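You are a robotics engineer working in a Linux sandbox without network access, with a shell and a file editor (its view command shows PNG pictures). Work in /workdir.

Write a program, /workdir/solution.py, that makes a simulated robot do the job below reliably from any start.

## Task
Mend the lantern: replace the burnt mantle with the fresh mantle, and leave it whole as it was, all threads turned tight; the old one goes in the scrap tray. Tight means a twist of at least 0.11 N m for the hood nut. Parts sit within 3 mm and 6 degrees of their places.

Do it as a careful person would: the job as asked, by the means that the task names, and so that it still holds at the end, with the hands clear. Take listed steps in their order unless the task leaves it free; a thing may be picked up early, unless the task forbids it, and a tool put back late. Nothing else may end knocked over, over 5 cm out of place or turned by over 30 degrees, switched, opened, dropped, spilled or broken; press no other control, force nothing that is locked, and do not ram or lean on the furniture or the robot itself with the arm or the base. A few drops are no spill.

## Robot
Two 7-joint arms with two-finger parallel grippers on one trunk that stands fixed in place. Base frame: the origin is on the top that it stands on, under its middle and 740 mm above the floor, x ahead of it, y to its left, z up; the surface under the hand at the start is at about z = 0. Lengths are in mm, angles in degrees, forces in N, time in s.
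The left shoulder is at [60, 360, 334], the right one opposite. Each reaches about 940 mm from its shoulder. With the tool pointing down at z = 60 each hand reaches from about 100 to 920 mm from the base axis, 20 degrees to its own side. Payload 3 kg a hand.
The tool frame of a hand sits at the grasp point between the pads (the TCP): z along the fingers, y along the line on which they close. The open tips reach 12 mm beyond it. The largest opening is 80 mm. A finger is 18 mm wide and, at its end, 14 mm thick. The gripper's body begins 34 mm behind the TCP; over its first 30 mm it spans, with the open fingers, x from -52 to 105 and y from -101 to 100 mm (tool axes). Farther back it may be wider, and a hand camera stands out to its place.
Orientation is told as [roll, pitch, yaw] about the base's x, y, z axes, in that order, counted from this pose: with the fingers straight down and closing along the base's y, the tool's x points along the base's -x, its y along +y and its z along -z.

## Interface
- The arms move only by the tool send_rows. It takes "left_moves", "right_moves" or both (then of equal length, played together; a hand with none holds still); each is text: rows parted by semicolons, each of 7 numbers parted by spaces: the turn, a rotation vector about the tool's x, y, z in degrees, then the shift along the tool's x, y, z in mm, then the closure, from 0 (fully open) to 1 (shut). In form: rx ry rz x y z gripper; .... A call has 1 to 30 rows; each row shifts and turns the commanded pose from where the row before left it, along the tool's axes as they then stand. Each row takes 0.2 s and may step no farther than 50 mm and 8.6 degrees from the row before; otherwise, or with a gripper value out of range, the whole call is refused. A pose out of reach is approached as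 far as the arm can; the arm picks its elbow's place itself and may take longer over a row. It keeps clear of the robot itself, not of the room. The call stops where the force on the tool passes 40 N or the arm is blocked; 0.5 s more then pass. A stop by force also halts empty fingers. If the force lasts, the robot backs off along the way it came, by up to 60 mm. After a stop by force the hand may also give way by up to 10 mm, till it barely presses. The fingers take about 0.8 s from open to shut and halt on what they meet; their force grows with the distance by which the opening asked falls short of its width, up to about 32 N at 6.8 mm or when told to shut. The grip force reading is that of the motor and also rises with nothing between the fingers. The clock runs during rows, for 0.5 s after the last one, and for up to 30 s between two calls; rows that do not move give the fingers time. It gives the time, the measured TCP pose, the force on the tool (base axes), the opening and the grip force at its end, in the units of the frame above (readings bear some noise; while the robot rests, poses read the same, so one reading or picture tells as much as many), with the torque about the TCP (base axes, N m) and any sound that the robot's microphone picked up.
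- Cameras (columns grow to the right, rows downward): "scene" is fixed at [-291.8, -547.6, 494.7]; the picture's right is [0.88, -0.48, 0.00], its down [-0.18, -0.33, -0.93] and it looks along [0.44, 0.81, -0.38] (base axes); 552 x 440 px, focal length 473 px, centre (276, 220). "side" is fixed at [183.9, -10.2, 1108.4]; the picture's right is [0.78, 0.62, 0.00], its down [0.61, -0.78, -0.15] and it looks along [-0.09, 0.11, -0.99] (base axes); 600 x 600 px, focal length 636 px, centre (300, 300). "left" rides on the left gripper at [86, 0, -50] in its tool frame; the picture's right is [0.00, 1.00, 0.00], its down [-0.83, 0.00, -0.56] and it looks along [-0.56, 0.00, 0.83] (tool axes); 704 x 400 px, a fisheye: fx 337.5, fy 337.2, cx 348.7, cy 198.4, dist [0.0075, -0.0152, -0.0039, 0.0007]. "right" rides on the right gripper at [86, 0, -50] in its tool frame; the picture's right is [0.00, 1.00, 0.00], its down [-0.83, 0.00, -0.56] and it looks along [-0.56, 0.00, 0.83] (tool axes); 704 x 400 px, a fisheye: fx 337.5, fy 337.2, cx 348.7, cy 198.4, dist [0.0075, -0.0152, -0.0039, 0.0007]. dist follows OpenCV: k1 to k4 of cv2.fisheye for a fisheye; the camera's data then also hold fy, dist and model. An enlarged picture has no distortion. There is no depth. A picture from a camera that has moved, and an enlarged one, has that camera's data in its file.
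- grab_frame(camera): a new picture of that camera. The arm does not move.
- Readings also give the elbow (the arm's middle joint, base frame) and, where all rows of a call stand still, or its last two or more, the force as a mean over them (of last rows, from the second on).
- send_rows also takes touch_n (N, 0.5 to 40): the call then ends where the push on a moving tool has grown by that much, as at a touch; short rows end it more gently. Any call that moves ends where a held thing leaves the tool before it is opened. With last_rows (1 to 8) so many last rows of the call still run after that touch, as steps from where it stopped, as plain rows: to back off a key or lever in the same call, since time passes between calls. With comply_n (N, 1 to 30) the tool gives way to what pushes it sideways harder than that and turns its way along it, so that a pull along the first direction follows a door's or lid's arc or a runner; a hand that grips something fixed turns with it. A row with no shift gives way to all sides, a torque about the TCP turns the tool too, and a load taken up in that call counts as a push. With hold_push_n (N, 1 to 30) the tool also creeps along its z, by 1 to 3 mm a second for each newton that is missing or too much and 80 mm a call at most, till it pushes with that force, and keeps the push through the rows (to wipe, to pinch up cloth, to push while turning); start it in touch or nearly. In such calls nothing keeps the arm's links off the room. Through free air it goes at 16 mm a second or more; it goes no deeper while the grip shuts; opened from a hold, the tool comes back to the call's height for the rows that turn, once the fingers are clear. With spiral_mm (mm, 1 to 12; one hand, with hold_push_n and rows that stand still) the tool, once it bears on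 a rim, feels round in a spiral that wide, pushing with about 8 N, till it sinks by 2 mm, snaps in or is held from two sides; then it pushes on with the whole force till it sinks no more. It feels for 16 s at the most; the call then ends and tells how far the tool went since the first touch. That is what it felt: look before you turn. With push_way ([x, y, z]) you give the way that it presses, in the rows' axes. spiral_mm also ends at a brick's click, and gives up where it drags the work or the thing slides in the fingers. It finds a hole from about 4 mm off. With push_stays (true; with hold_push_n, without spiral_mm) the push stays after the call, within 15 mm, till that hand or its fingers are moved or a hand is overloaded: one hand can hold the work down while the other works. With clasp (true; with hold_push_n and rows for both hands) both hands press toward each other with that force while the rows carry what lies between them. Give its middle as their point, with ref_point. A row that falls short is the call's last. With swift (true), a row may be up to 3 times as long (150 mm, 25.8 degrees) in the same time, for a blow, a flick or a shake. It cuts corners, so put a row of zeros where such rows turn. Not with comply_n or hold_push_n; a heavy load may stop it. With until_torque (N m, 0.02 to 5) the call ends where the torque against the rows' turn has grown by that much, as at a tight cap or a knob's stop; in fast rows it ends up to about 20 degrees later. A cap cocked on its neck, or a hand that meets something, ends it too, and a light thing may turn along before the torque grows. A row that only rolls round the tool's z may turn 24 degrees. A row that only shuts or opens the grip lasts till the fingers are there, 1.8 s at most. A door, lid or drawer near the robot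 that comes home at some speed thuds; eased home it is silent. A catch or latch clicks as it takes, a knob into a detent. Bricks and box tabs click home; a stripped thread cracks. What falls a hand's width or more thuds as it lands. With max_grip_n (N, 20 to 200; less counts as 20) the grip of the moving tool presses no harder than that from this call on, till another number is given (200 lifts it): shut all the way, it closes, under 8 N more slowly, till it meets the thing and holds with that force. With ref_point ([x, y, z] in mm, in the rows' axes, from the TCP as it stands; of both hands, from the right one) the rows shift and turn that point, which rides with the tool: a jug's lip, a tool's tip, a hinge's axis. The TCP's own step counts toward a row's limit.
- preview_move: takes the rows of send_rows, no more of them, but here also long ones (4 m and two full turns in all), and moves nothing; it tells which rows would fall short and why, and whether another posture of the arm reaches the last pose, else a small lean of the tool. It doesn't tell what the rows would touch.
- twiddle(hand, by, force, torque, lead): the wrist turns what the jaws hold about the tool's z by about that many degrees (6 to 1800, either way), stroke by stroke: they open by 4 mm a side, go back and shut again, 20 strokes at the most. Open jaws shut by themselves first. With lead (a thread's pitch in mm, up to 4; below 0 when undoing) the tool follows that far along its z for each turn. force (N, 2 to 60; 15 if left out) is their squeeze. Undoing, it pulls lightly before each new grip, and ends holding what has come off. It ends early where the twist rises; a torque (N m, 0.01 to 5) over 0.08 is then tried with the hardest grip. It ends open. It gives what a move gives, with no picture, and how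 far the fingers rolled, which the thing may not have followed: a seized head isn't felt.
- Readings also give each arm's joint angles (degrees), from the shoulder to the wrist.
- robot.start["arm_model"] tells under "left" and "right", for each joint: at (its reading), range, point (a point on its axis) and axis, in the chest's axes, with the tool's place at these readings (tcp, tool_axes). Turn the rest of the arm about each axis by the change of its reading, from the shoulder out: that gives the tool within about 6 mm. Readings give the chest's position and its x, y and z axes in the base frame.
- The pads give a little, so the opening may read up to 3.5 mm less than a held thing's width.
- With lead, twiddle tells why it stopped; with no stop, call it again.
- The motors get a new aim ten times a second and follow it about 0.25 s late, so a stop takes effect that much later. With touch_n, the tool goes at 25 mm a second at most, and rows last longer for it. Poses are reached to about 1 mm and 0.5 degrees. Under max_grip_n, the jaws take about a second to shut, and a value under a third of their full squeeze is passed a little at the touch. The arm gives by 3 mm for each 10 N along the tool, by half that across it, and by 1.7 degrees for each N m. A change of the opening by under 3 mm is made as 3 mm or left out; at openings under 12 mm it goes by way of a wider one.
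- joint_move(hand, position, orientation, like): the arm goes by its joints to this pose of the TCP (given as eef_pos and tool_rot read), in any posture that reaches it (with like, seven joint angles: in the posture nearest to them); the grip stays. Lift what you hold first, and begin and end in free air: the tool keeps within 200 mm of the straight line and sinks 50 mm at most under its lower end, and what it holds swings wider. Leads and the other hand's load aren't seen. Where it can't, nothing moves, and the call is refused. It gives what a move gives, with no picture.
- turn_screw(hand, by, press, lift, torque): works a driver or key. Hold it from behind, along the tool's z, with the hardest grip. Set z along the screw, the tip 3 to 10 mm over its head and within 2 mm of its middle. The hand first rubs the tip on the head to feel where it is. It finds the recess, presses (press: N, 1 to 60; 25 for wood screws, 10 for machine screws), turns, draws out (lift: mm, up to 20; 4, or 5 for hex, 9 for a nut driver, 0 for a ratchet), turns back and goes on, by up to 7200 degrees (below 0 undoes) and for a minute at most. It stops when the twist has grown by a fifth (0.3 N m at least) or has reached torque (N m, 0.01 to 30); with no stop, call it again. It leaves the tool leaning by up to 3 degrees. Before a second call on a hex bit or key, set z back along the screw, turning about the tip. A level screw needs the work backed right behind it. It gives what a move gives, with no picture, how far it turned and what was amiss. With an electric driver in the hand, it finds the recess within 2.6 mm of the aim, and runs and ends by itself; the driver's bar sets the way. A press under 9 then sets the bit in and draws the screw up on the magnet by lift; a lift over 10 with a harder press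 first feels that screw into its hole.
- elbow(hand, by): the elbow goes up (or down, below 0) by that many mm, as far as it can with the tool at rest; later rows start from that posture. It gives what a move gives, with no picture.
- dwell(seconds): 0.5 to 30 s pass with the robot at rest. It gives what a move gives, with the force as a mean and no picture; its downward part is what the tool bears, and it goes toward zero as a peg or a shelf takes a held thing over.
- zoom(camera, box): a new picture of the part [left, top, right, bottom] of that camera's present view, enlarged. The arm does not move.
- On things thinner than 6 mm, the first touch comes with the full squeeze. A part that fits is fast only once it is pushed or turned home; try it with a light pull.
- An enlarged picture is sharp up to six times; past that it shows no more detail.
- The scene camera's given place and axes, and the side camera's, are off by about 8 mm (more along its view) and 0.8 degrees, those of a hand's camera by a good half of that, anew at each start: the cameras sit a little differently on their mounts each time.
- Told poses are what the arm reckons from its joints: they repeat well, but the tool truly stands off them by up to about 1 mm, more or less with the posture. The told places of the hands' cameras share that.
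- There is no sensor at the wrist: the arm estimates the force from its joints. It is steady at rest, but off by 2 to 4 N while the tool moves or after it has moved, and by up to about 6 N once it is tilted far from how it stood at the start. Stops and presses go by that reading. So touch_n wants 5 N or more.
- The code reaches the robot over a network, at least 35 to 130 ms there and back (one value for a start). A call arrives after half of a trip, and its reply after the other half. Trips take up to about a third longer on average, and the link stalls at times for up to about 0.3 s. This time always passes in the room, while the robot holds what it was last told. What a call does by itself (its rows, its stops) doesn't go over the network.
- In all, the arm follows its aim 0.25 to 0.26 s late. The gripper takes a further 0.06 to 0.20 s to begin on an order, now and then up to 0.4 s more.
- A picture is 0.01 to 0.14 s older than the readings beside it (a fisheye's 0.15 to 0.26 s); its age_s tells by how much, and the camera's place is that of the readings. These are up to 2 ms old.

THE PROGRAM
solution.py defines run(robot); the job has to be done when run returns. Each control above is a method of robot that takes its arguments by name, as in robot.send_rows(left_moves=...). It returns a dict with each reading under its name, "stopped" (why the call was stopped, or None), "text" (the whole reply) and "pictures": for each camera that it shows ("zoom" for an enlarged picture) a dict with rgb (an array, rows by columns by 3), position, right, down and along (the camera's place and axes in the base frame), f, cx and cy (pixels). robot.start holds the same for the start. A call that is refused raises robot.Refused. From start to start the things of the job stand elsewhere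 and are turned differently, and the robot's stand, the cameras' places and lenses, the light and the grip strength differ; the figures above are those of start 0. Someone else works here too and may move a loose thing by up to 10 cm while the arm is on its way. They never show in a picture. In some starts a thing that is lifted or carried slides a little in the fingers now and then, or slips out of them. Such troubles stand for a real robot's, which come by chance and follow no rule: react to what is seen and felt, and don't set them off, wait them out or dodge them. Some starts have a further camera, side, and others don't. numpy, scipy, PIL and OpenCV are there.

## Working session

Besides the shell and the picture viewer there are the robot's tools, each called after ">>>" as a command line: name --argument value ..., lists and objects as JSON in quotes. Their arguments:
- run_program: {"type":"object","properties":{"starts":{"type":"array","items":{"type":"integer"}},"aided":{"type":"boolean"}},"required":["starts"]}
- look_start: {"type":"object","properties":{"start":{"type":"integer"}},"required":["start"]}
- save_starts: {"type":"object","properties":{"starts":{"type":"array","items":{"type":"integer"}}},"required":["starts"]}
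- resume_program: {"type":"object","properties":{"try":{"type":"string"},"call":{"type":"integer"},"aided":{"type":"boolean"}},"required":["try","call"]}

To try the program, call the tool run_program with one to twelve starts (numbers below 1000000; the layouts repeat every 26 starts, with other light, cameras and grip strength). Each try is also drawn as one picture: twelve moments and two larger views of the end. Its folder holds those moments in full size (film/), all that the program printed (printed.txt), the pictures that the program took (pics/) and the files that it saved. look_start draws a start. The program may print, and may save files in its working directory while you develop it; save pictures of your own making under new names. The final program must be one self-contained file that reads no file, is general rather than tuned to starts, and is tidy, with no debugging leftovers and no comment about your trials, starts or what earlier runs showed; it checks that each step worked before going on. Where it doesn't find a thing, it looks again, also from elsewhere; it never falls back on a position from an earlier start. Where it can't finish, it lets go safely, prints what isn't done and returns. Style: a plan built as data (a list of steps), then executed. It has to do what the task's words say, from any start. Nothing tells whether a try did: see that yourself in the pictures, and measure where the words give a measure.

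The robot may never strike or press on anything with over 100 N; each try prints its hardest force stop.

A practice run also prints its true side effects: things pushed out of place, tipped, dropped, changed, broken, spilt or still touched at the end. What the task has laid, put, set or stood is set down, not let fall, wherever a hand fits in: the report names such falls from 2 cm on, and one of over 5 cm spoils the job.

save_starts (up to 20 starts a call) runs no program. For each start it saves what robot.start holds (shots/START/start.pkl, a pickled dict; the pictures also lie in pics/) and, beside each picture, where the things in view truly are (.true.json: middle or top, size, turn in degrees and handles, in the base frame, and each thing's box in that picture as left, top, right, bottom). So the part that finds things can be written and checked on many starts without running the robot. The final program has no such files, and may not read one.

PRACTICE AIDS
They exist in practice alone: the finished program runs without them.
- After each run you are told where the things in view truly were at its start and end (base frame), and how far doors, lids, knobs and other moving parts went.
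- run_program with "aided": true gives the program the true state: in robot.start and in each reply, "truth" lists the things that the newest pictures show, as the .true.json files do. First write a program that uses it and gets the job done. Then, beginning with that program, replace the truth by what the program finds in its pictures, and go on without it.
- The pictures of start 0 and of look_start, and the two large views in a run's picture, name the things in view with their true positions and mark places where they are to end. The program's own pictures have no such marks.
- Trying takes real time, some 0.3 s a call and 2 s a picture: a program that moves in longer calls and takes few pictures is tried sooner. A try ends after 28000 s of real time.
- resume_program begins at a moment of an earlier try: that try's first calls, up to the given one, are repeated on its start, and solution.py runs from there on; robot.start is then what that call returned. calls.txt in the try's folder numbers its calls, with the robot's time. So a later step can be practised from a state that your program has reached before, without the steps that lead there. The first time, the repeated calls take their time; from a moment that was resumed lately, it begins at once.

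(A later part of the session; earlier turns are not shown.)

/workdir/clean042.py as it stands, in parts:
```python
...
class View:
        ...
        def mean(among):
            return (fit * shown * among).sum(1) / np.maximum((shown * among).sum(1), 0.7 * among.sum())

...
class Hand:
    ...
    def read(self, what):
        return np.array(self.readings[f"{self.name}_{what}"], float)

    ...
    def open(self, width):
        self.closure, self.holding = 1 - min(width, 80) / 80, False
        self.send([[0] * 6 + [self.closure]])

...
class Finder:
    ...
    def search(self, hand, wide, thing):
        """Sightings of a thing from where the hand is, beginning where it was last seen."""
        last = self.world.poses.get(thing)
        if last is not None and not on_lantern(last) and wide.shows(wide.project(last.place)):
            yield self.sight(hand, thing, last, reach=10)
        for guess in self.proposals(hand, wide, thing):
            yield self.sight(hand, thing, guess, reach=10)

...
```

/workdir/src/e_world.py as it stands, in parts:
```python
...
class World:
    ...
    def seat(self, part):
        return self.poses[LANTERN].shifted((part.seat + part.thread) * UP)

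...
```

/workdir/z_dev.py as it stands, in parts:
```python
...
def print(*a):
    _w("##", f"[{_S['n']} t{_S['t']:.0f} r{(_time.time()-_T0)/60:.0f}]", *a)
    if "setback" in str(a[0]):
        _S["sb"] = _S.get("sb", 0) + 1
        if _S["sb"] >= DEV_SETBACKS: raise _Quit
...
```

View /workdir/v/g1.png

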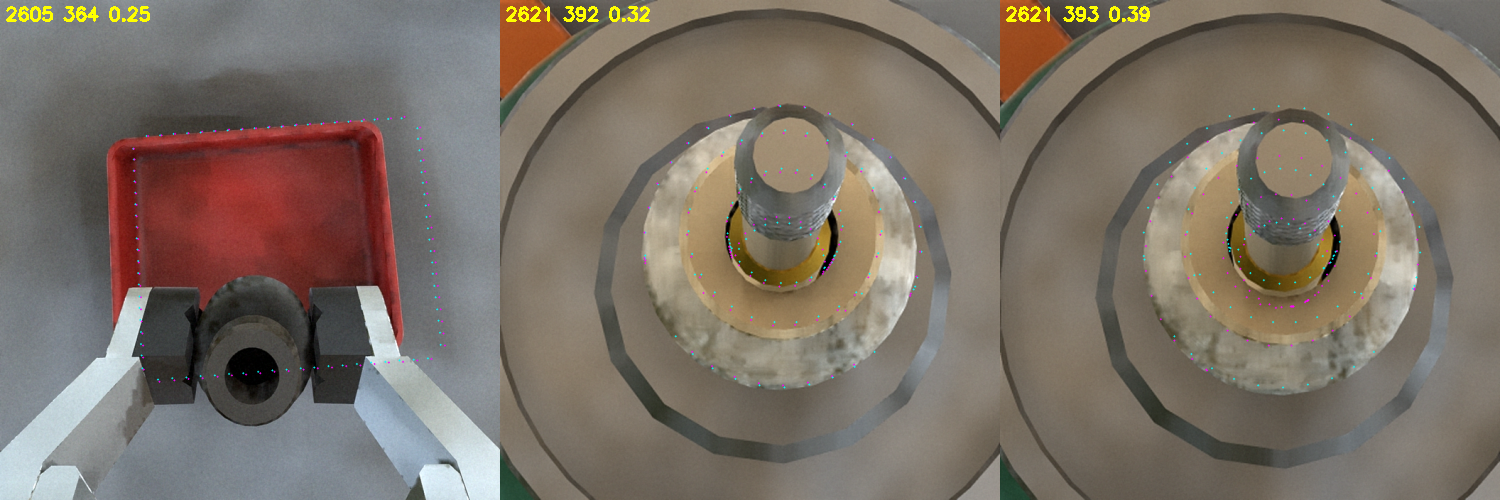

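```bash
cd /workdir; awk '/tighten the nut/{f=1} /put the lantern back/{f=0} f' runs/045_start2615/log.txt | grep send_ | tail -70 | sed -E 's/^([0-9]+) \w+ send_ (t[0-9]+) (r[0-9]+) (\{[^}]*\})? *(\([^)]*\)) (h[0-9]+) t[0-9]+ F (\([^)]*\)) M \([^,]*,[^,]*,([^)]*)\) (w[0-9.]+).*/\1 \4 \5 \6 F\7 \8 \9/; s/\{.hold_push_n.: 11\}/P/; s/\{.max_grip_n.: 200\}/SHUT/'; python3 - <<'EOF'
import glob,re,numpy as np
for run in ('040','041','045'):
    out=[]
    for f in sorted(glob.glob(f'runs/{run}_start*/log.txt')):
        t=open(f).read()
        if 'is mended' not in t: continue
        t=t.split('tighten the nut')[1].split('put the lantern back')[0]
        P=np.array([[float(x) for x in m.split(',')] for m in re.findall(r'lantern foot \(([^)]*)\)',t)])
        out.append('%.0f'%np.hypot(*(P[-1]-P[-2])[:2]))
    print(run,'lantern shift in the last phase',*out)
EOF
```

```text
632 P (186.5,-53.3,225.6) h348 F(1.8,-5.3,10.4) 0.11 w23.7
633  (186.5,-53.7,225.4) h348 F(-0.9,0.9,1.5) 0.07 w40.7
634  (185.1,-52.8,226.2) h348 F(-0.7,0.1,1.5) 0.18 w40.7
635  (185.2,-52.8,226.7) h52 F(-0.5,0.1,1.2) 0.28 w40.7
636  (185.4,-51.6,225.8) h52 F(-0.7,0.0,1.3) 0.36 w40.7
637 SHUT (185.5,-51.7,225.7) h52 F(-1.3,-0.3,0.7) 0.33 w23.7
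638 P (186.2,-51.7,225.7) h44 F(-0.1,-2.4,9.0) 0.12 w23.7
639 P (186.3,-51.9,225.6) h36 F(2.6,-3.4,9.6) 0.07 w23.7
640 P (186.5,-52.2,225.5) h28 F(3.4,-4.1,9.2) 0.16 w23.7
641 P (186.8,-52.1,225.7) h20 F(3.4,-5.4,12.5) 0.10 w23.7
642 P (186.8,-52.1,225.7) h12 F(2.3,-5.8,10.1) 0.01 w23.7
643 P (186.8,-52.3,225.7) h4 F(2.4,-6.0,10.3) 0.11 w23.7
644 P (186.8,-52.5,225.4) h356 F(2.4,-7.1,12.1) 0.15 w23.7
645 P (186.6,-52.6,225.4) h348 F(1.5,-6.7,9.4) 0.10 w23.7
646  (186.5,-53.5,225.3) h348 F(-1.2,0.2,0.6) 0.06 w40.7
647  (185.5,-51.9,226.8) h348 F(-0.7,0.8,0.3) 0.21 w40.7
648  (185.6,-52.2,226.4) h52 F(-1.0,1.3,2.3) 0.14 w40.7
649  (185.8,-50.9,226.7) h52 F(-0.7,1.3,1.6) 0.08 w40.7
650 SHUT (185.8,-51.0,226.6) h51 F(-1.3,1.5,2.2) 0.03 w23.7
651 P (186.1,-51.0,226.6) h43 F(2.1,-1.9,8.4) 0.21 w23.7
652 P (186.5,-51.4,226.4) h36 F(2.7,-2.3,11.9) 0.08 w23.7
653 P (186.7,-51.7,226.4) h27 F(1.3,-1.7,8.9) 0.19 w23.7
654 P (187.1,-52.2,226.2) h19 F(1.3,-4.0,11.3) 0.18 w23.7
655 P (186.6,-52.2,226.3) h12 F(2.3,-6.6,12.6) 0.19 w23.7
656 P (187.0,-52.2,226.3) h3 F(1.6,-6.2,9.2) 0.15 w23.7
657 P (186.3,-51.9,226.3) h356 F(2.8,-7.7,13.8) 0.26 w23.7
658 P (186.3,-52.3,226.2) h348 F(2.2,-6.5,11.1) 0.16 w23.7
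659  (186.8,-53.4,225.7) h348 F(-0.8,1.3,2.3) 0.20 w40.7
660  (185.8,-51.6,227.8) h348 F(-0.9,0.9,1.9) 0.03 w40.7
661  (185.6,-51.9,227.2) h52 F(-0.4,0.3,1.2) -0.06 w40.7
662  (185.6,-51.9,226.0) h52 F(-0.4,0.4,1.1) -0.12 w40.7
663 SHUT (185.6,-51.4,225.9) h52 F(-1.4,2.0,1.3) -0.12 w23.9
664 P (185.7,-51.1,225.5) h44 F(-0.7,-3.1,8.3) 0.02 w24.4
665 P (185.9,-51.5,225.4) h36 F(2.6,-6.2,11.4) 0.23 w24.1
666 P (185.9,-51.9,225.4) h28 F(2.3,-4.6,9.1) 0.21 w24.1
667 P (186.2,-52.3,225.3) h20 F(2.7,-4.8,11.9) 0.25 w24.1
668 P (186.0,-52.4,225.2) h12 F(1.7,-5.6,11.1) 0.29 w24.4
669 P (185.8,-52.2,225.0) h4 F(-2.2,-3.7,10.4) 0.22 w24.4
670 P (185.8,-52.5,223.9) h356 F(0.5,-5.1,7.6) 0.14 w24.1
671 P (186.3,-52.2,224.1) h348 F(1.8,-6.4,12.8) 0.24 w23.7
672  (185.8,-53.0,223.9) h348 F(-0.6,1.2,0.6) 0.27 w40.7
673  (185.8,-51.8,224.5) h348 F(-0.7,0.8,1.0) 0.14 w40.7
674  (185.7,-51.0,224.7) h52 F(-1.5,1.1,1.5) 0.23 w40.7
675  (185.6,-52.5,225.2) h51 F(-1.0,1.1,1.5) 0.08 w40.7
676 SHUT (185.1,-52.0,225.3) h51 F(-1.7,2.7,1.5) 0.02 w23.9
677 P (184.8,-51.7,225.0) h44 F(-4.9,2.4,6.2) 0.22 w23.7
678 P (184.8,-51.3,224.7) h36 F(-5.7,1.9,7.7) 0.21 w23.7
679 P (185.0,-51.7,224.5) h28 F(-2.6,-0.8,10.7) 0.31 w23.7
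680 P (185.5,-51.9,224.5) h20 F(-2.4,-2.5,10.4) 0.28 w23.7
681 P (185.8,-52.2,224.4) h12 F(-0.3,-4.2,11.3) 0.21 w23.7
682 P (185.9,-52.8,224.3) h4 F(-0.5,-4.4,13.5) 0.27 w23.7
683 P (185.8,-52.8,224.5) h356 F(-1.0,-4.4,10.7) 0.29 w23.7
684 P (185.7,-53.0,224.2) h348 F(0.0,-4.1,8.2) 0.34 w23.9
685  (185.3,-53.3,223.9) h348 F(-0.6,1.1,0.1) 0.00 w40.9
686  (185.4,-52.6,224.8) h347 F(-1.1,0.8,0.5) 0.08 w40.9
687  (185.5,-52.8,224.9) h52 F(-0.3,-0.3,1.0) 0.24 w40.9
688  (184.9,-51.6,226.1) h52 F(-0.7,-0.1,1.8) 0.19 w40.9
689 SHUT (184.7,-51.2,226.2) h52 F(-0.8,1.8,2.2) 0.15 w23.7
690 P (184.4,-50.5,225.5) h44 F(-4.6,0.7,8.6) 0.14 w23.9
691 P (184.8,-50.6,224.7) h36 F(-0.2,1.3,7.8) 0.30 w24.4
692 P (185.2,-51.3,223.9) h28 F(-3.1,-2.6,12.0) 0.10 w24.1
693 P (185.9,-51.7,223.5) h20 F(1.8,-1.7,7.0) 0.30 w23.7
694 P (185.4,-52.6,223.4) h12 F(1.9,-5.2,10.2) 0.13 w23.7
695 P (185.5,-52.4,223.8) h4 F(1.4,-6.6,12.0) 0.20 w23.9
696 P (185.3,-52.7,224.2) h356 F(2.1,-7.4,12.1) 0.25 w23.5
697 P (185.7,-52.8,224.9) h348 F(2.2,-9.0,15.4) 0.34 w23.1
698  (185.3,-54.5,224.6) h348 F(-0.5,1.1,0.8) 0.08 w40.3
699  (185.2,-51.8,226.0) h348 F(-0.7,1.3,1.0) 0.07 w40.3
700  (184.9,-51.5,290.0) h348 F(1.2,-0.9,0.6) 0.09 w40.3
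701  (185.4,-52.3,290.3) h20 F(0.2,0.1,1.2) 0.17 w40.3
040 lantern shift in the last phase 1 1 1 1 2 2 1 1 1 2
041 lantern shift in the last phase 1 2 0 1 2 0 1 1 2 2
045 lantern shift in the last phase 1 1 1 1 17 0 2 1 2 1 3
```

```bash
cd /workdir; cat > tq4.py <<'EOF'
import sys,re,glob,numpy as np
T=0.11
def old(m,w,u):
    need=np.interp(u,(-0.4,-0.25,-0.1,0.2),(T,1.5*T,1.5*T,2.5*T)); fa=u<-0.15 and min(w[-2:])>np.median(w[:25])+0.35
    return np.mean(m[-10:])>np.median(m[:-12])+need or fa
def new(m,w,u):
    need=np.interp(u,(-0.4,-0.25,-0.1,0.2),(T,1.5*T,1.5*T,2.5*T)); fa=u<-0.15 and max(w[-10:])>np.median(w[:25])+0.35
    return np.mean(m[-10:])-np.median(m[:-12])>(T if fa else need)
def plain(m,w,u):
    return np.mean(m[-10:])-np.median(m[:-12])>np.interp(u,(-0.3,-0.15,0.2),(T,1.5*T,2.5*T))
for run in sys.argv[1:]:
  for d in sorted(glob.glob(f'runs/{run}_start*'),key=lambda d:int(d.split('start')[1])):
    txt=open(d+'/log.txt').read(); L=txt.split('tighten the nut')
    if len(L)<2 or 'is mended' not in txt: continue
    rows=[l for l in L[1].split('put the lantern back')[0].split('\n') if 'hold_push_n' in l and ' r1 ' in l]
    m=[float(re.search(r'M \(([^)]*)\)',l).group(1).split(',')[2]) for l in rows]; w=[float(re.search(r' w([\d.]+)',l).group(1)) for l in rows]
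    out=[]
    for rule in (old,new,plain):
        k=next((k for k in range(26,len(m)+1) if rule(m[:k],w[:k],1-k*8/360)),None)
        out.append('%s %4s'%(rule.__name__,k*8-360 if k else '>%d'%(len(m)*8-360))+('/%.2f'%(np.mean(m[k-5:k])-np.median(m[:k-12])) if k else '     '))
    slip=next((k*8-360 for k in range(30,len(m)) if w[k]>np.median(w[:25])+0.55),'-')
    print(run,d.split('start')[1].rjust(5),*out,'cam',slip)
EOF
python3 tq4.py 045 040 041
```

```text
045  2605 old   56/0.15 new   72/0.20 plain   80/0.22 cam -
045  2607 old   72/0.09 new  152/0.19 plain  152/0.19 cam -
045  2612 old  104/0.22 new  104/0.22 plain   96/0.21 cam -
045  2613 old  128/0.19 new  128/0.19 plain  120/0.17 cam -
045  2615 old   56/0.08 new   88/0.14 plain  112/0.12 cam 24
045  2616 old   80/0.14 new   88/0.14 plain   96/0.18 cam -
045  2617 old   56/0.17 new   56/0.17 plain   72/0.20 cam 48
045  2618 old  144/0.24 new  144/0.24 plain  144/0.24 cam -
045  2619 old   64/0.04 new  160/0.11 plain  160/0.11 cam 48
045  2620 old   72/0.17 new   72/0.17 plain   88/0.16 cam -
045  2621 old  128/0.12 new  128/0.12 plain  112/0.08 cam -
040     4 old   96/0.22 new   96/0.22 plain   88/0.16 cam -
040     8 old  120/0.19 new  120/0.19 plain  104/0.17 cam -
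040    12 old  120/0.15 new  120/0.15 plain   80/0.17 cam -
040    18 old   56/0.29 new   56/0.29 plain  >56      cam -
040    23 old   96/0.26 new   96/0.26 plain   88/0.24 cam -
040    25 old  112/0.22 new  112/0.22 plain  104/0.16 cam -
040    34 old   80/0.10 new  >80      plain  >80      cam -
040  1057 old   40/0.32 new   40/0.32 plain   40/0.32 cam -
040  1077 old  104/0.19 new  104/0.19 plain   88/0.18 cam -
040  1104 old  112/0.17 new   88/0.17 plain   96/0.18 cam 56
041    19 old  104/0.16 new   80/0.15 plain   88/0.13 cam -24
041    27 old  128/0.18 new  128/0.18 plain  120/0.13 cam -
041    29 old   88/0.22 new   88/0.22 plain   88/0.22 cam -
041    31 old  128/0.21 new   72/0.14 plain   96/0.10 cam -
041    33 old  104/0.22 new   88/0.17 plain   96/0.18 cam -
041    39 old  112/0.16 new  104/0.19 plain   88/0.19 cam 96
041    41 old  104/0.23 new  104/0.23 plain  104/0.23 cam -
041    42 old   96/0.22 new   96/0.22 plain   88/0.24 cam -
041    43 old  112/0.19 new  112/0.19 plain  104/0.16 cam -
041    46 old   88/0.23 new   88/0.23 plain   80/0.20 cam -
```

```bash
cd /workdir; cat > tq5.py <<'EOF'
import numpy as np
T=0.11; r=np.random.default_rng(0); n=20000; K=104
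ang=np.arange(1,K+1)*8-360.; seat=r.normal(15,30,(n,1)); slope=r.normal(0.0019,0.0003,(n,1)); S=r.normal(0.18,0.02,(n,1))
ramp=np.maximum(ang-seat,0)*slope; true=np.minimum(ramp,1.2*S)
m=np.minimum(ramp,S)+r.normal(0,0.08,(n,K))+np.repeat(r.normal(0,0.022,(n,K//8)),8,1)
def ev(name,xs,ys,win,extra=0):
    stop=np.full(n,K-1); live=np.ones(n,bool)
    for k in range(26,K):
        hit=live&(m[:,k-win:k].mean(1)-np.median(m[:,:k-win-2],1)>np.interp(1-k*8/360,xs,ys)); stop[hit]=min(k-1+extra,K-1); live&=~hit
    t=true[np.arange(n),stop]; slip=np.maximum(ang[stop]-seat[:,0]-(S/slope)[:,0],0)
    print(name,'win',win,'extra',extra,'under .11: %.2f%%  under .13: %.2f%%'%(100*(t<.11).mean(),100*(t<.13).mean()),'slip mean %.0f p99 %.0f'%(slip.mean(),np.percentile(slip,99)),'never %.2f%%'%(100*live.mean()))
for win in (10,14):
  for extra in (0,3):
    ev('plain ',(-0.3,-0.15,0.2),(T,1.5*T,2.5*T),win,extra)
    ev('slow  ',(-0.6,-0.1,0.2),(T,1.5*T,2.5*T),win,extra)
    ev('const ',(0,1),(T,T),win,extra)
    ev('c1.2  ',(0,1),(1.2*T,1.2*T),win,extra)
ev('const ',(0,1),(T,T),16); ev('const ',(0,1),(T,T),18)
EOF
python3 tq5.py
```

```text
plain  win 10 extra 0 under .11: 0.73%  under .13: 3.45% slip mean 18 p99 134 never 0.15%
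slow   win 10 extra 0 under .11: 0.14%  under .13: 0.76% slip mean 30 p99 188 never 0.29%
const  win 10 extra 0 under .11: 5.21%  under .13: 9.68% slip mean 14 p99 127 never 0.14%
c1.2   win 10 extra 0 under .11: 1.03%  under .13: 2.66% slip mean 32 p99 352 never 1.26%
plain  win 10 extra 3 under .11: 0.04%  under .13: 0.23% slip mean 37 p99 158 never 0.15%
slow   win 10 extra 3 under .11: 0.00%  under .13: 0.03% slip mean 52 p99 212 never 0.29%
const  win 10 extra 3 under .11: 2.62%  under .13: 3.29% slip mean 31 p99 151 never 0.14%
c1.2   win 10 extra 3 under .11: 0.47%  under .13: 0.64% slip mean 52 p99 357 never 1.26%
plain  win 14 extra 0 under .11: 0.14%  under .13: 0.66% slip mean 30 p99 168 never 0.33%
slow   win 14 extra 0 under .11: 0.01%  under .13: 0.10% slip mean 44 p99 224 never 0.52%
const  win 14 extra 0 under .11: 2.18%  under .13: 3.26% slip mean 28 p99 165 never 0.32%
c1.2   win 14 extra 0 under .11: 0.43%  under .13: 0.62% slip mean 53 p99 385 never 2.37%
plain  win 14 extra 3 under .11: 0.00%  under .13: 0.06% slip mean 52 p99 192 never 0.33%
slow   win 14 extra 3 under .11: 0.00%  under .13: 0.01% slip mean 68 p99 248 never 0.52%
const  win 14 extra 3 under .11: 1.56%  under .13: 1.75% slip mean 49 p99 189 never 0.32%
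c1.2   win 14 extra 3 under .11: 0.32%  under .13: 0.38% slip mean 75 p99 387 never 2.37%
const  win 16 extra 0 under .11: 2.13%  under .13: 2.71% slip mean 36 p99 184 never 0.38%
const  win 18 extra 0 under .11: 2.75%  under .13: 3.16% slip mean 44 p99 199 never 0.43%
```

```bash
cd /workdir && wc -l src/*.py && cat src/i_job.py
```

```text
   148 src/a_base.py
   128 src/b_arm.py
   200 src/c_see.py
   127 src/d_things.py
   192 src/e_world.py
   219 src/f_route.py
   212 src/g_hand.py
   260 src/h_find.py
   501 src/i_job.py
  1987 total


# ---------------------------------------------------------------------------- the job

DODGES = [(1, 0), (-1, 0), (0, 1), (1, 0.4), (-1, -0.4), (0, -1), (1, -0.4), (-1, 0.4)]    # sideways and up
PUSH = 11                     # N down on the nut while it is turned; this keeps the lantern from turning along
TIGHT = 0.11                  # N m


def all_round(pose):
    """A pose turned about its axis in steps, with no cost for any of them."""
    return pose @ turned_round(AS_IT_IS, 10), np.zeros(36)


class Job:
    """The steps of the plan. Each goes by what is known of the world, so that it can be tried again."""

    def __init__(self, robot):
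        self.crew = Crew(robot)
        self.world, self.finder = self.crew.world, Finder(self.crew)
        self.load = None          # the hand, the part and the route, while a part is carried
        self.stands = []          # where the lantern stood before each shift, and the room that it had there
        self.unwound = 0.0        # turns of the nut from its seat; each is a millimetre

    # ------------------------------------------------------------------------ where parts may go

    def spots(self, part, lean=0, height=0):
        """Poses on the table, or so far above it, for a part that leans by so much; with their costs."""
        world = self.world
        places, spare = world.free_spots(part)
        goals = spread(places + height * UP, turned_round(part.leaning(lean), 30))
        costs = (norm(goals.place - world.poses[LANTERN].place) + norm(goals.place - MIDDLE)) / 500
        costs += np.repeat(np.maximum(55 - spare, 0) / 30, 12)
        for thing in {TRAY, FRESH}.intersection(world.poses) - {part}:
            costs += 2 * np.exp(-(norm(goals.place - world.poses[thing].place) / 130) ** 2)
        return goals, costs

    def seats(self, part):
        """Poses on the lantern; a part that came from it goes back the same way round, if it can."""
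        goals, _ = all_round(self.world.seat(part))
        return goals, (angle_between(AS_IT_IS, goals) > 1) * float(part in PARTS)

    def tray_places(self, part):
        """Poses in the tray, or just above its floor, for a part as it stands or lies; with their costs."""
        tray, attitude = self.world.poses[TRAY], part.leaning(part.rest_like(self.world.pose_of(part)))
        places = np.r_[grid((-22, 0, 22), (-12, 0, 12), (0, 8)), grid((-30, 0, 30), (-20, 0, 20), [14])]
        goals = spread(tray.carry(places + TRAY_FLOOR * UP), turned_round(attitude, 10))
        return goals, np.repeat(norm(places) / 100 + places[:, 2] / 10, 36)

    # ------------------------------------------------------------------------ how they may get there

    def offers(self, part, goals, costs):
        source = self.world.pose_of(part)
        sources = in_a_row([source, source @ part.reversed][:1 + (part.two_ended and part.rest_like(source) > 0)])
        by_the_rod = on_lantern(source) or on_lantern(goals).any()
        ways = (part.grips, CENTRED) if by_the_rod else (part.grips + part.table_grips, CENTRED + ONE_SIDED)
        return self.crew.offers(lambda planner: planner.carries(planner.grasps(sources, *ways), goals, costs), part)

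    def backwards(self, part, sources, costs, goals, grips):
        """Routes from any of the sources to a few of the goals, sought from the goals' end."""
        goals = goals[self.world.random.permutation(len(goals.place))[:72]]
        grips = [replace(grip, headings=(0, 180)) for grip in grips]
        return self.crew.offers(lambda planner: planner.turned_about(
            planner.carries(planner.grasps(goals, grips), sources, costs)), part)

    def stagings(self, part, goals, grips):
        """Routes to a spot from which one of the goals can be reached."""
        spots = self.spots(part, part.rest_like(self.world.pose_of(part)))
        for _ in range(4):
            for _, route in self.backwards(part, *spots, goals, grips)[:1]:
                if offers := self.offers(part, *all_round(route.source)):
                    return offers
        return []

    def scrappings(self, part):
        """Routes into the tray, or at least nearer to it."""
        source, grips = self.world.pose_of(part), part.grips if part in self.world.stack else part.table_grips
        goals, costs = self.tray_places(part)
        offers = self.offers(part, goals, costs)
        for _ in range(4):
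            offers = offers or self.backwards(part, *all_round(source), goals, grips)
        return offers or self.stagings(part, goals, part.table_grips)

    def fittings(self, part):
        """Routes onto the lantern, or at least nearer to it."""
        goals, costs = self.seats(part)
        return (self.offers(part, goals, costs) or self.offers(part, goals, costs) or self.rightings(part)
                or self.stagings(part, goals, part.grips))

    def relays(self, part):
        """Routes that take a part to another spot as it is."""
        return self.offers(part, *self.spots(part, part.rest_like(self.world.pose_of(part))))

    def rightings(self, part):
        """Routes that stand a fallen part upright, or tip it so far that it settles nearer to that."""
        pose = self.world.pose_of(part)
        for lean, tipped, height, *grips in part.tipping:
            if lean == part.rest_like(pose):
                sources, goals = all_round(pose)[0], self.spots(part, tipped, height)
                return self.crew.offers(lambda planner: planner.carries(planner.grasps(sources, grips), *goals), part)
        return self.offers(part, *self.spots(part)) if part.rest_like(pose) else []

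    def twists(self, stroke=STROKES[0]):
        nut = in_a_row([self.world.seat(NUT)])
        with self.world.supposing(stack={part: part.seat for part in PARTS}):
            return self.crew.offers(lambda planner: planner.twists(planner.grasps(nut, NUT.grips[:1]), stroke), NUT)

    def lantern_moves(self, place):
        def routes_by(planner):
            routes = planner.grasps(in_a_row([self.world.poses[LANTERN]]), LANTERN.grips + LANTERN.table_grips)
            routes = replace(routes, goal=routes.source.shifted(place - self.world.poses[LANTERN].place))
            return planner.sift(routes, [routes.goal @ routes.hold, routes.back_from(routes.goal)]).cheapest_first()

        return self.crew.offers(routes_by, LANTERN)

    def detours(self, part, routes, further=True):
        """Routes that bring a part nearer to having some of the `routes()`, at once or by a further detour."""
        if rightings := self.rightings(part):
            return rightings
        for rank, (hand, route) in enumerate(self.relays(part)[:3]):
            with self.world.supposing({part: route.goal}):
                if routes() or further and rank == 0 and self.detours(part, routes, False):
                    return [(hand, route)]
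        return []

    # ------------------------------------------------------------------------ carrying

    def take(self, part, offers, moves):
        """Looks at a part from close by and grasps it. Gives nothing if it was too far off for the route."""
        believed = self.world.pose_of(part)
        hand, route = self.crew.approach(offers, lambda r: [r.back_from(r.source), r.source @ r.hold, *moves(r)])
        self.finder.confirm(hand, part)
        seen = self.world.pose_of(part)
        if norm(seen.place - believed.place) > 5 or angle_between(seen, believed) > 6:
            return None, None
        route.source = seen @ believed.undone() @ route.source
        hand.move(route.back_from(route.source))
        if hand.move(route.source @ route.hold, stride=5, touch_n=8):
            raise Setback(f"the fingers met something on their way to the {part.name}")
        return hand, route

    def carry(self, part, offers):
        """Takes a part along one of the routes."""
        hand, route = self.take(part, offers, lambda r: r.stops() + [r.back_from(r.goal)])
        if hand is None:
            return
        hand.shut()
        self.load = hand, part, route
        self.world.stack.pop(part, None)
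        self.world.poses.pop(part, None)
        if abs(hand.read("grip_width") - route.width) > 6:
            hand.open(route.gape)
            self.world.refuted.append((part, route.source.place))
            raise Setback(f"the fingers did not close on the {part.name}")
        self.deliver(hand, part, route)

    def deliver(self, hand, part, route):
        world, onto_lantern = self.world, on_lantern(route.goal)
        lifted, *halts = route.transit()
        hand.move(lifted, stride=12)
        hand.move(*halts, stride=25)
        target = LANTERN if onto_lantern else TRAY if world.inside(TRAY, route.goal.place) else None
        if target:
            believed = world.poses[target]
            self.finder.confirm(hand, target)
            route.goal = world.poses[target] @ believed.undone() @ route.goal
            hand.move(route.over(route.goal), stride=20)
        self.lower(hand, part, route)
        hand.open(route.opening)
        self.load = None
        world.poses[part] = route.goal if target is not TRAY else replace(route.goal, place=world.supported(route.goal.place))
        hand.move(route.back_from(route.goal), stride=12)
        if onto_lantern:
            self.finder.confirm_seated(hand, part)
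        elif abs(lean_of(route.goal) - part.rest_like(route.goal)) > 3:
            world.lost.add(part)
        else:
            self.finder.confirm(hand, part)

    def lower(self, hand, part, route):
        """Lowers the held part till it rests at the goal."""
        for _ in range(3):
            route.hold = self.finder.hold_on(hand, part, route.hold)
            down = route.goal @ route.hold
            height = hand.tool.place[2] - down.place[2]
            hand.move(down.shifted(height * UP))
            if height > 45 and not on_lantern(route.goal):
                hand.move(down.shifted(45 * UP))
            if hand.sink(down.place[2], feel_round=on_lantern(route.goal)):
                return
            hand.move(hand.tool.shifted(8 * UP))
        raise Setback(f"the {part.name} does not go down to its place")

    def set_aside(self, hand, part, route):
        """Lowers a part that is still held, by touch alone, onto a free spot or the table end of its route."""
        self.world.bare &= norm(MAP_CELLS - route.goal.place) > 60
        held = replace(route, posture=hand.posture, source=hand.tool @ route.hold.undone(),
                       goal=route.goal if on_lantern(route.source) else route.source)
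        for lean in (part.rest_like(held.source), *part.leans):
            ways = self.crew.planner(hand, part).carries(held[None], *self.spots(part, lean))
            if len(ways.cost):
                held = ways[0]
                break
        hand.move(*held.transit(), stride=15)
        hand.sink((held.goal @ held.hold).place[2])

    def bring(self, part, routes, arrived, directly=True):
        """Moves a part till it has `arrived()`: by one of the `routes()`, if need be by detours or after making room."""
        def moves():
            return directly and (routes() or routes()) or self.detours(part, routes)

        for _ in range(8):
            self.finder.need(part)
            if arrived():
                return
            try:
                self.carry(part, moves() or moves())
            except NoWay:
                if not self.clear_round(part, moves):
                    self.make_room(moves)
        raise Setback(f"the {part.name} does not get to its place")

    def clear_round(self, part, moves):
        """Takes a loose part away from beside another, if that stands in the way of its `moves()`; tells whether it did."""
        world, place = self.world, self.world.pose_of(part).place
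        near = [other for other in SMALL_THINGS if other is not part and other in world.poses
                and norm(world.poses[other].place - place) < 150 and not world.inside(TRAY, world.poses[other].place)]
        with world.supposing(dict.fromkeys(near, AS_IT_IS)):
            helps = near and moves()
        for other in sorted(near, key=lambda other: norm(world.poses[other].place - place)) if helps else ():
            goals, costs = self.spots(other, other.rest_like(world.poses[other]))
            if offers := self.offers(other, goals, costs + 5 * (norm(goals.place - place) < 170)):
                self.carry(other, offers)
                return True
        return False

    def make_room(self, moves):
        """Shifts the lantern to a place at which there are easy `moves()` and the nut can be turned."""
        world, here, choices = self.world, self.world.poses[LANTERN].place, []
        places = here + np.concatenate([length * compass(np.arange(0, 360, 20)) for length in (40, 80, 125)])
        for place in filter(lambda place: world.lantern_can_go(here, place), places[np.argsort(norm(places - MIDDLE))]):
            with world.supposing({LANTERN: upright(place)}):
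                offers = self.twists() and moves()
            if offers and self.lantern_moves(place):
                choices.append((offers[0][1].cost + norm(place - here) / 200, place))
                if choices[-1][0] < 2.5 + 0.7 * len(choices):
                    break
        if not choices:
            raise Setback("there is no room to work in")
        self.stands.append((here, world.lantern_room(here)))
        self.shift_lantern(min(choices, key=lambda choice: choice[0])[1])

    def shift_lantern(self, place):
        """Takes the lantern by its top and moves it just above the table."""
        world = self.world
        hand, route = self.take(LANTERN, self.lantern_moves(place), lambda r: [r.goal @ r.hold])
        if hand is None:
            return
        grasp = hand.tool
        hand.shut(200)
        try:
            hand.move(grasp.shifted(11 * UP), stride=3)
            hand.move(hand.tool.shifted((place - route.source.place) * [1, 1, 0]), stride=6)
        finally:
            world.poses[LANTERN] = world.poses[LANTERN].shifted((hand.tool.place - grasp.place) * [1, 1, 0])
            if hand.holding:
                hand.sink(grasp.place[2])
            hand.open(route.opening)
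        hand.move(route.back_from(world.poses[LANTERN]), stride=12)
        self.finder.confirm(hand, LANTERN)

    # ------------------------------------------------------------------------ turning the nut

    def face_nut(self):
        """Brings an open hand over the nut; gives it with its route and the stroke that it has room for."""
        for stroke in STROKES:
            with suppress(NoWay):
                return *self.crew.approach(self.twists(stroke), lambda r: [r.back_from(r.source)] + [
                    rolled(r.source @ r.hold, share * stroke) for share in (0, -0.5, 0, 0.5)]), stroke
        raise NoWay("neither hand has room to turn the nut")

    def grip_nut(self, hand, route, stroke):
        """Grips the nut with the hand rolled back by half of a stroke."""
        grasp = rolled(self.world.pose_of(NUT) @ route.hold, -stroke / 2)
        hand.roll(turn_vector((hand.tool.undone() @ grasp).frame)[2])
        hand.move(grasp, stride=12)
        hand.shut(200)
        if abs(hand.read("grip_width") - route.width) > 5:
            raise Setback("the fingers did not close on the nut")

    def turn_nut(self, hand, angle):
        hand.roll(angle, hold_push_n=PUSH)
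        self.unwound -= angle / 360
        self.world.stack[NUT] = NUT.seat + np.clip(self.unwound, 0, NUT.thread)

    def release_nut(self, hand, route):
        hand.open(route.opening)
        hand.move(hand.tool.shifted(4.5 * UP))

    def check_nut(self, hand, route):
        """Draws back to look at the nut; its height corrects the count of turns if the two differ much."""
        back = route.back_from(self.world.pose_of(NUT))
        hand.move(hand.tool.shifted((back.place - hand.tool.place) * UP), back, stride=15)
        rise = self.finder.nut_rise(hand)
        if abs(rise - np.clip(self.unwound, 0, NUT.thread)) > 1.9:
            self.unwound = rise

    def wind(self, hand, route, stroke, goal):
        """Turns the nut till it is `goal` turns from its seat."""
        for _ in range(8):
            self.check_nut(hand, route)
            angle = (self.unwound - goal) * 360
            if abs(angle) < 20:
                return
            count = int(np.ceil(abs(angle) / stroke))
            for _ in range(min(count, 960 // stroke)):
                self.grip_nut(hand, route, angle / count)
                self.turn_nut(hand, angle / count)
                self.release_nut(hand, route)
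        raise Setback("the nut does not follow its thread")

    def feel_twist(self, hand, route):
        """Turns the nut on by a short stroke in small steps; gives the mean twist, as single readings are rough."""
        twists = []
        self.grip_nut(hand, route, STROKES[-1])
        for _ in range(8):
            self.turn_nut(hand, STROKES[-1] / 8)
            twists.append(-hand.read("moment") @ hand.tool.axis)
        self.release_nut(hand, route)
        return np.mean(twists)

    # ------------------------------------------------------------------------ the steps

    def draw_in(self, hand):
        """Draws a hand in towards its shoulder. Behind a twig of the hedge it feels along for the twig's end."""
        dodges = cycle(DODGES)
        aside, up = next(dodges)
        for _ in range(50):
            outward = (hand.tool.place - hand.arm.base) * [1, 1, 0]
            way = unit(outward)
            if norm(outward) < 410 or hand.grope(400 * way - outward):
                return
            hand.grope(8 * way)
            step = 35 * (aside * np.cross(UP, way) + up * UP)
            if hand.tool.place[2] + step[2] < 330 or not hand.grope(step):
                aside, up = next(dodges)
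        raise Setback(f"the {hand.name} hand is caught on something")

    def raise_arms(self):
        """Draws the hands in and then up, never farther out than they stand."""
        for hand in self.crew.hands:
            self.draw_in(hand)
        for hand in self.crew.hands:
            hand.move(hand.arm.tool(hand.arm.tall[None])[0].shifted(-60 * UP))
            hand.swing(hand.arm.tall)

    def overlook(self):
        self.finder.overlook()
        self.finder.need(LANTERN)

    def calibrate(self, name):
        self.finder.need(LANTERN)
        self.finder.calibrate(next(hand for hand in self.crew.hands if hand.name == name))

    def look_round(self):
        self.finder.look_round()

    def clear_way(self):
        """Makes sure, while the table is still empty, that the nut can be turned and the fresh mantle put on."""
        def routes():
            with self.world.supposing(stack={}):
                return self.offers(FRESH, *self.seats(FRESH))

        if not self.twists():
            self.make_room(self.twists)
        self.bring(FRESH, routes, routes, directly=False)

    def unscrew(self):
        self.finder.need(LANTERN)
        self.wind(*self.face_nut(), NUT.thread + 2.3)

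    def take_off(self, part):
        self.bring(part, lambda: self.offers(part, *self.spots(part)), lambda: not on_lantern(self.world.pose_of(part)))

    def scrap(self, part):
        def in_tray():
            pose = self.world.pose_of(part)
            return not on_lantern(pose) and self.world.inside(TRAY, part.middle(pose))

        self.finder.need(TRAY)
        self.bring(part, lambda: self.scrappings(part), in_tray)

    def put_on(self, part):
        self.bring(part, lambda: self.fittings(part), lambda: part in self.world.stack)

    def tighten(self):
        """Winds the nut down to a turn from its seat, and then on till two strokes have met the twist that is asked."""
        self.finder.need(LANTERN)
        hand, route, stroke = self.face_nut()
        self.unwound = min(self.unwound, NUT.thread)
        self.wind(hand, route, stroke, 1)
        twists, tight = [], []
        while len(tight) < 2 and self.unwound > -1.3:
            twists.append(self.feel_twist(hand, route))
            rises = np.subtract(twists, np.median(twists[:5]))[3:]
            tight = rises[rises > TIGHT]
        self.unwound = 0.0
        self.check_nut(hand, route)
        if self.unwound or len(tight) < 2:
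            raise Setback("the nut is not tight")
        print(f"  its twist rose by {tight[-1]:.2f} N m")

    def put_lantern_back(self):
        """Takes the lantern straight back to where it first stood, or else by way of its later stands."""
        world = self.world
        for _ in range(6):
            here = world.poses[LANTERN].place
            if not self.stands or norm(here - self.stands[0][0]) < 8:
                return
            places = [place + short * unit(here - place) for place, room in self.stands for short in (0, 20, 35)
                      if world.lantern_room(place) > min(LANTERN_ROOM, room - 6) and norm(here - place) > short + 8]
            places = (place for place in places if world.lantern_can_go(place, here, LANTERN_ROOM) and self.lantern_moves(place))
            if (place := next(places, None)) is None:
                break
            self.shift_lantern(place)
        if norm(world.poses[LANTERN].place - self.stands[0][0]) > 45:
            raise Setback("the lantern is not back in its place")

    def recover(self):
        """After a setback: sets down what is still held, frees the hands and looks for what is lost."""
        self.crew.shun()
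        if self.load and self.load[0].holding:
            self.set_aside(*self.load)
        self.let_go()
        for thing in (LANTERN, TRAY, *SMALL_THINGS):
            if thing in self.world.lost:
                self.finder.need(thing)

    def let_go(self):
        """Opens the hands, lowering first what they still hold, and draws them back from the work."""
        if self.load:
            (hand, part, _), self.load = self.load, None
            self.world.poses[part] = upright(self.world.supported(hand.tool.place))
            self.world.lost.add(part)
        for hand in self.crew.hands:
            if hand.holding:
                hand.grope(-hand.tool.place[2] * UP)
            if hand.closure == 1:
                hand.open(hand.read("grip_width") + 12)
            if hand.tool.place[2] < 250:
                hand.grope(-45 * hand.tool.axis)

    def withdraw(self):
        self.crew.withdraw()


PLAN = [
    ("raise the arms", Job.raise_arms),
    ("look over the table", Job.overlook),
    ("calibrate the left camera", Job.calibrate, "left"),
    ("calibrate the right camera", Job.calibrate, "right"),
    ("find the other things", Job.look_round),
    ("clear the way for the fresh mantle", Job.clear_way),
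    ("unscrew the nut", Job.unscrew),
    ("take off the nut", Job.take_off, NUT),
    ("take off the hood", Job.take_off, HOOD),
    ("take off the guard", Job.take_off, GUARD),
    ("take off the globe", Job.take_off, GLOBE),
    ("put the burnt mantle in the scrap tray", Job.scrap, BURNT),
    ("put on the fresh mantle", Job.put_on, FRESH),
    ("put on the globe", Job.put_on, GLOBE),
    ("put on the guard", Job.put_on, GUARD),
    ("put on the hood", Job.put_on, HOOD),
    ("put on the nut", Job.put_on, NUT),
    ("tighten the nut", Job.tighten),
    ("put the lantern back where it stood", Job.put_lantern_back),
    ("withdraw the hands", Job.withdraw),
]
RETRIES = 5


def attempt(action, *arguments):
    """Tells whether an action went through. A picture that leaves nothing to reckon with is a setback too."""
    try:
        action(*arguments)
    except (Setback, LookupError, ValueError) as setback:
        print(f"  setback: {setback}")
        return False
    return True


def run(robot):
    job = Job(robot)
    for number, (what, step, *arguments) in enumerate(PLAN):
        print(what)
        if not any((first or attempt(job.recover)) and attempt(step, job, *arguments) for first in [True] + [False] * RETRIES):
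            attempt(job.let_go)
            attempt(job.withdraw)
            print("not done:", "; ".join(entry[0] for entry in PLAN[number:]))
            return
    print("the lantern is mended")
```

```bash
cd /workdir && diff src_bak042/i_job.py src/i_job.py; cat e.py | head -30; cat sub.py; cat mk.sh
```

```text
322,328c322,330
<     def feels_tight(self, twists, widths):
<         """Whether the twist has risen, or has begun to force the fingers apart.
< 
<         Single readings are rough, so more is asked of them the earlier they come."""
<         needed = np.interp(self.unwound, (-0.4, -0.25, -0.1, 0.2), (TIGHT, 1.5 * TIGHT, 1.5 * TIGHT, 2.5 * TIGHT))
<         forced_apart = self.unwound < -0.15 and min(widths[-2:]) > np.median(widths[:25]) + 0.35
<         return len(twists) > 25 and (np.mean(twists[-10:]) > np.median(twists[:-12]) + needed or forced_apart)
---
>     def feel_twist(self, hand, route):
>         """Turns the nut on by a short stroke in small steps; gives the mean twist, as single readings are rough."""
>         twists = []
>         self.grip_nut(hand, route, STROKES[-1])
>         for _ in range(8):
>             self.turn_nut(hand, STROKES[-1] / 8)
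>             twists.append(-hand.read("moment") @ hand.tool.axis)
>         self.release_nut(hand, route)
>         return np.mean(twists)
395c397
<         """Winds the nut down to a turn from its seat, and then feels the twist in small steps."""
---
>         """Winds the nut down to a turn from its seat, and then on till two strokes have met the twist that is asked."""
400,409c402,406
<         twists, widths, tight = [], [], False
<         while not tight and self.unwound > -1.3:
<             self.grip_nut(hand, route, STROKES[-1])
<             for _ in range(8):
<                 self.turn_nut(hand, STROKES[-1] / 8)
<                 twists.append(-hand.read("moment") @ hand.tool.axis)
<                 widths.append(hand.read("grip_width"))
<                 if tight := self.feels_tight(twists, widths):
<                     break
<             self.release_nut(hand, route)
---
>         twists, tight = [], []
>         while len(tight) < 2 and self.unwound > -1.3:
>             twists.append(self.feel_twist(hand, route))
>             rises = np.subtract(twists, np.median(twists[:5]))[3:]
>             tight = rises[rises > TIGHT]
412c409
<         if self.unwound or not tight:
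---
>         if self.unwound or len(tight) < 2:
413a411
>         print(f"  its twist rose by {tight[-1]:.2f} N m")
from sub import *
sub('e_world.py','''        labels, _ = ndimage.label(ndimage.binary_opening(bare > 0, iterations=2))
        table = cells[labels == np.argmax(np.bincount(labels.ravel(), bare.ravel() > 0))]
''','''        patches = ndimage.binary_opening(bare > 0, iterations=2)
        groups, _ = ndimage.label(ndimage.binary_dilation(patches, iterations=6))
        table = cells[patches & (groups == np.argmax(np.bincount(groups[patches])))]
''')
def sub(f,a,b,n=1):
    f='/workdir/src/'+f if '/' not in f else f
    s=open(f).read(); assert s.count(a)==n,(f,a,s.count(a)); open(f,'w').write(s.replace(a,b))
def between(f,a,b,new):
    f='/workdir/src/'+f if '/' not in f else f
    s=open(f).read(); i=s.index(a); j=s.index(b,i) if b else len(s); open(f,'w').write(s[:i]+new+s[j:])
cd /workdir; (cat src/*.py; cat z_dev.py; echo "DEV_STEPS = ${1:-0}; DEV_SETBACKS = ${2:-99}"; echo "$3") > solution.py; python3 -c "exec(open('/workdir/solution.py').read().replace('open(\"log.txt\"','open(\"/tmp/log.txt\"'))" && echo ok
```

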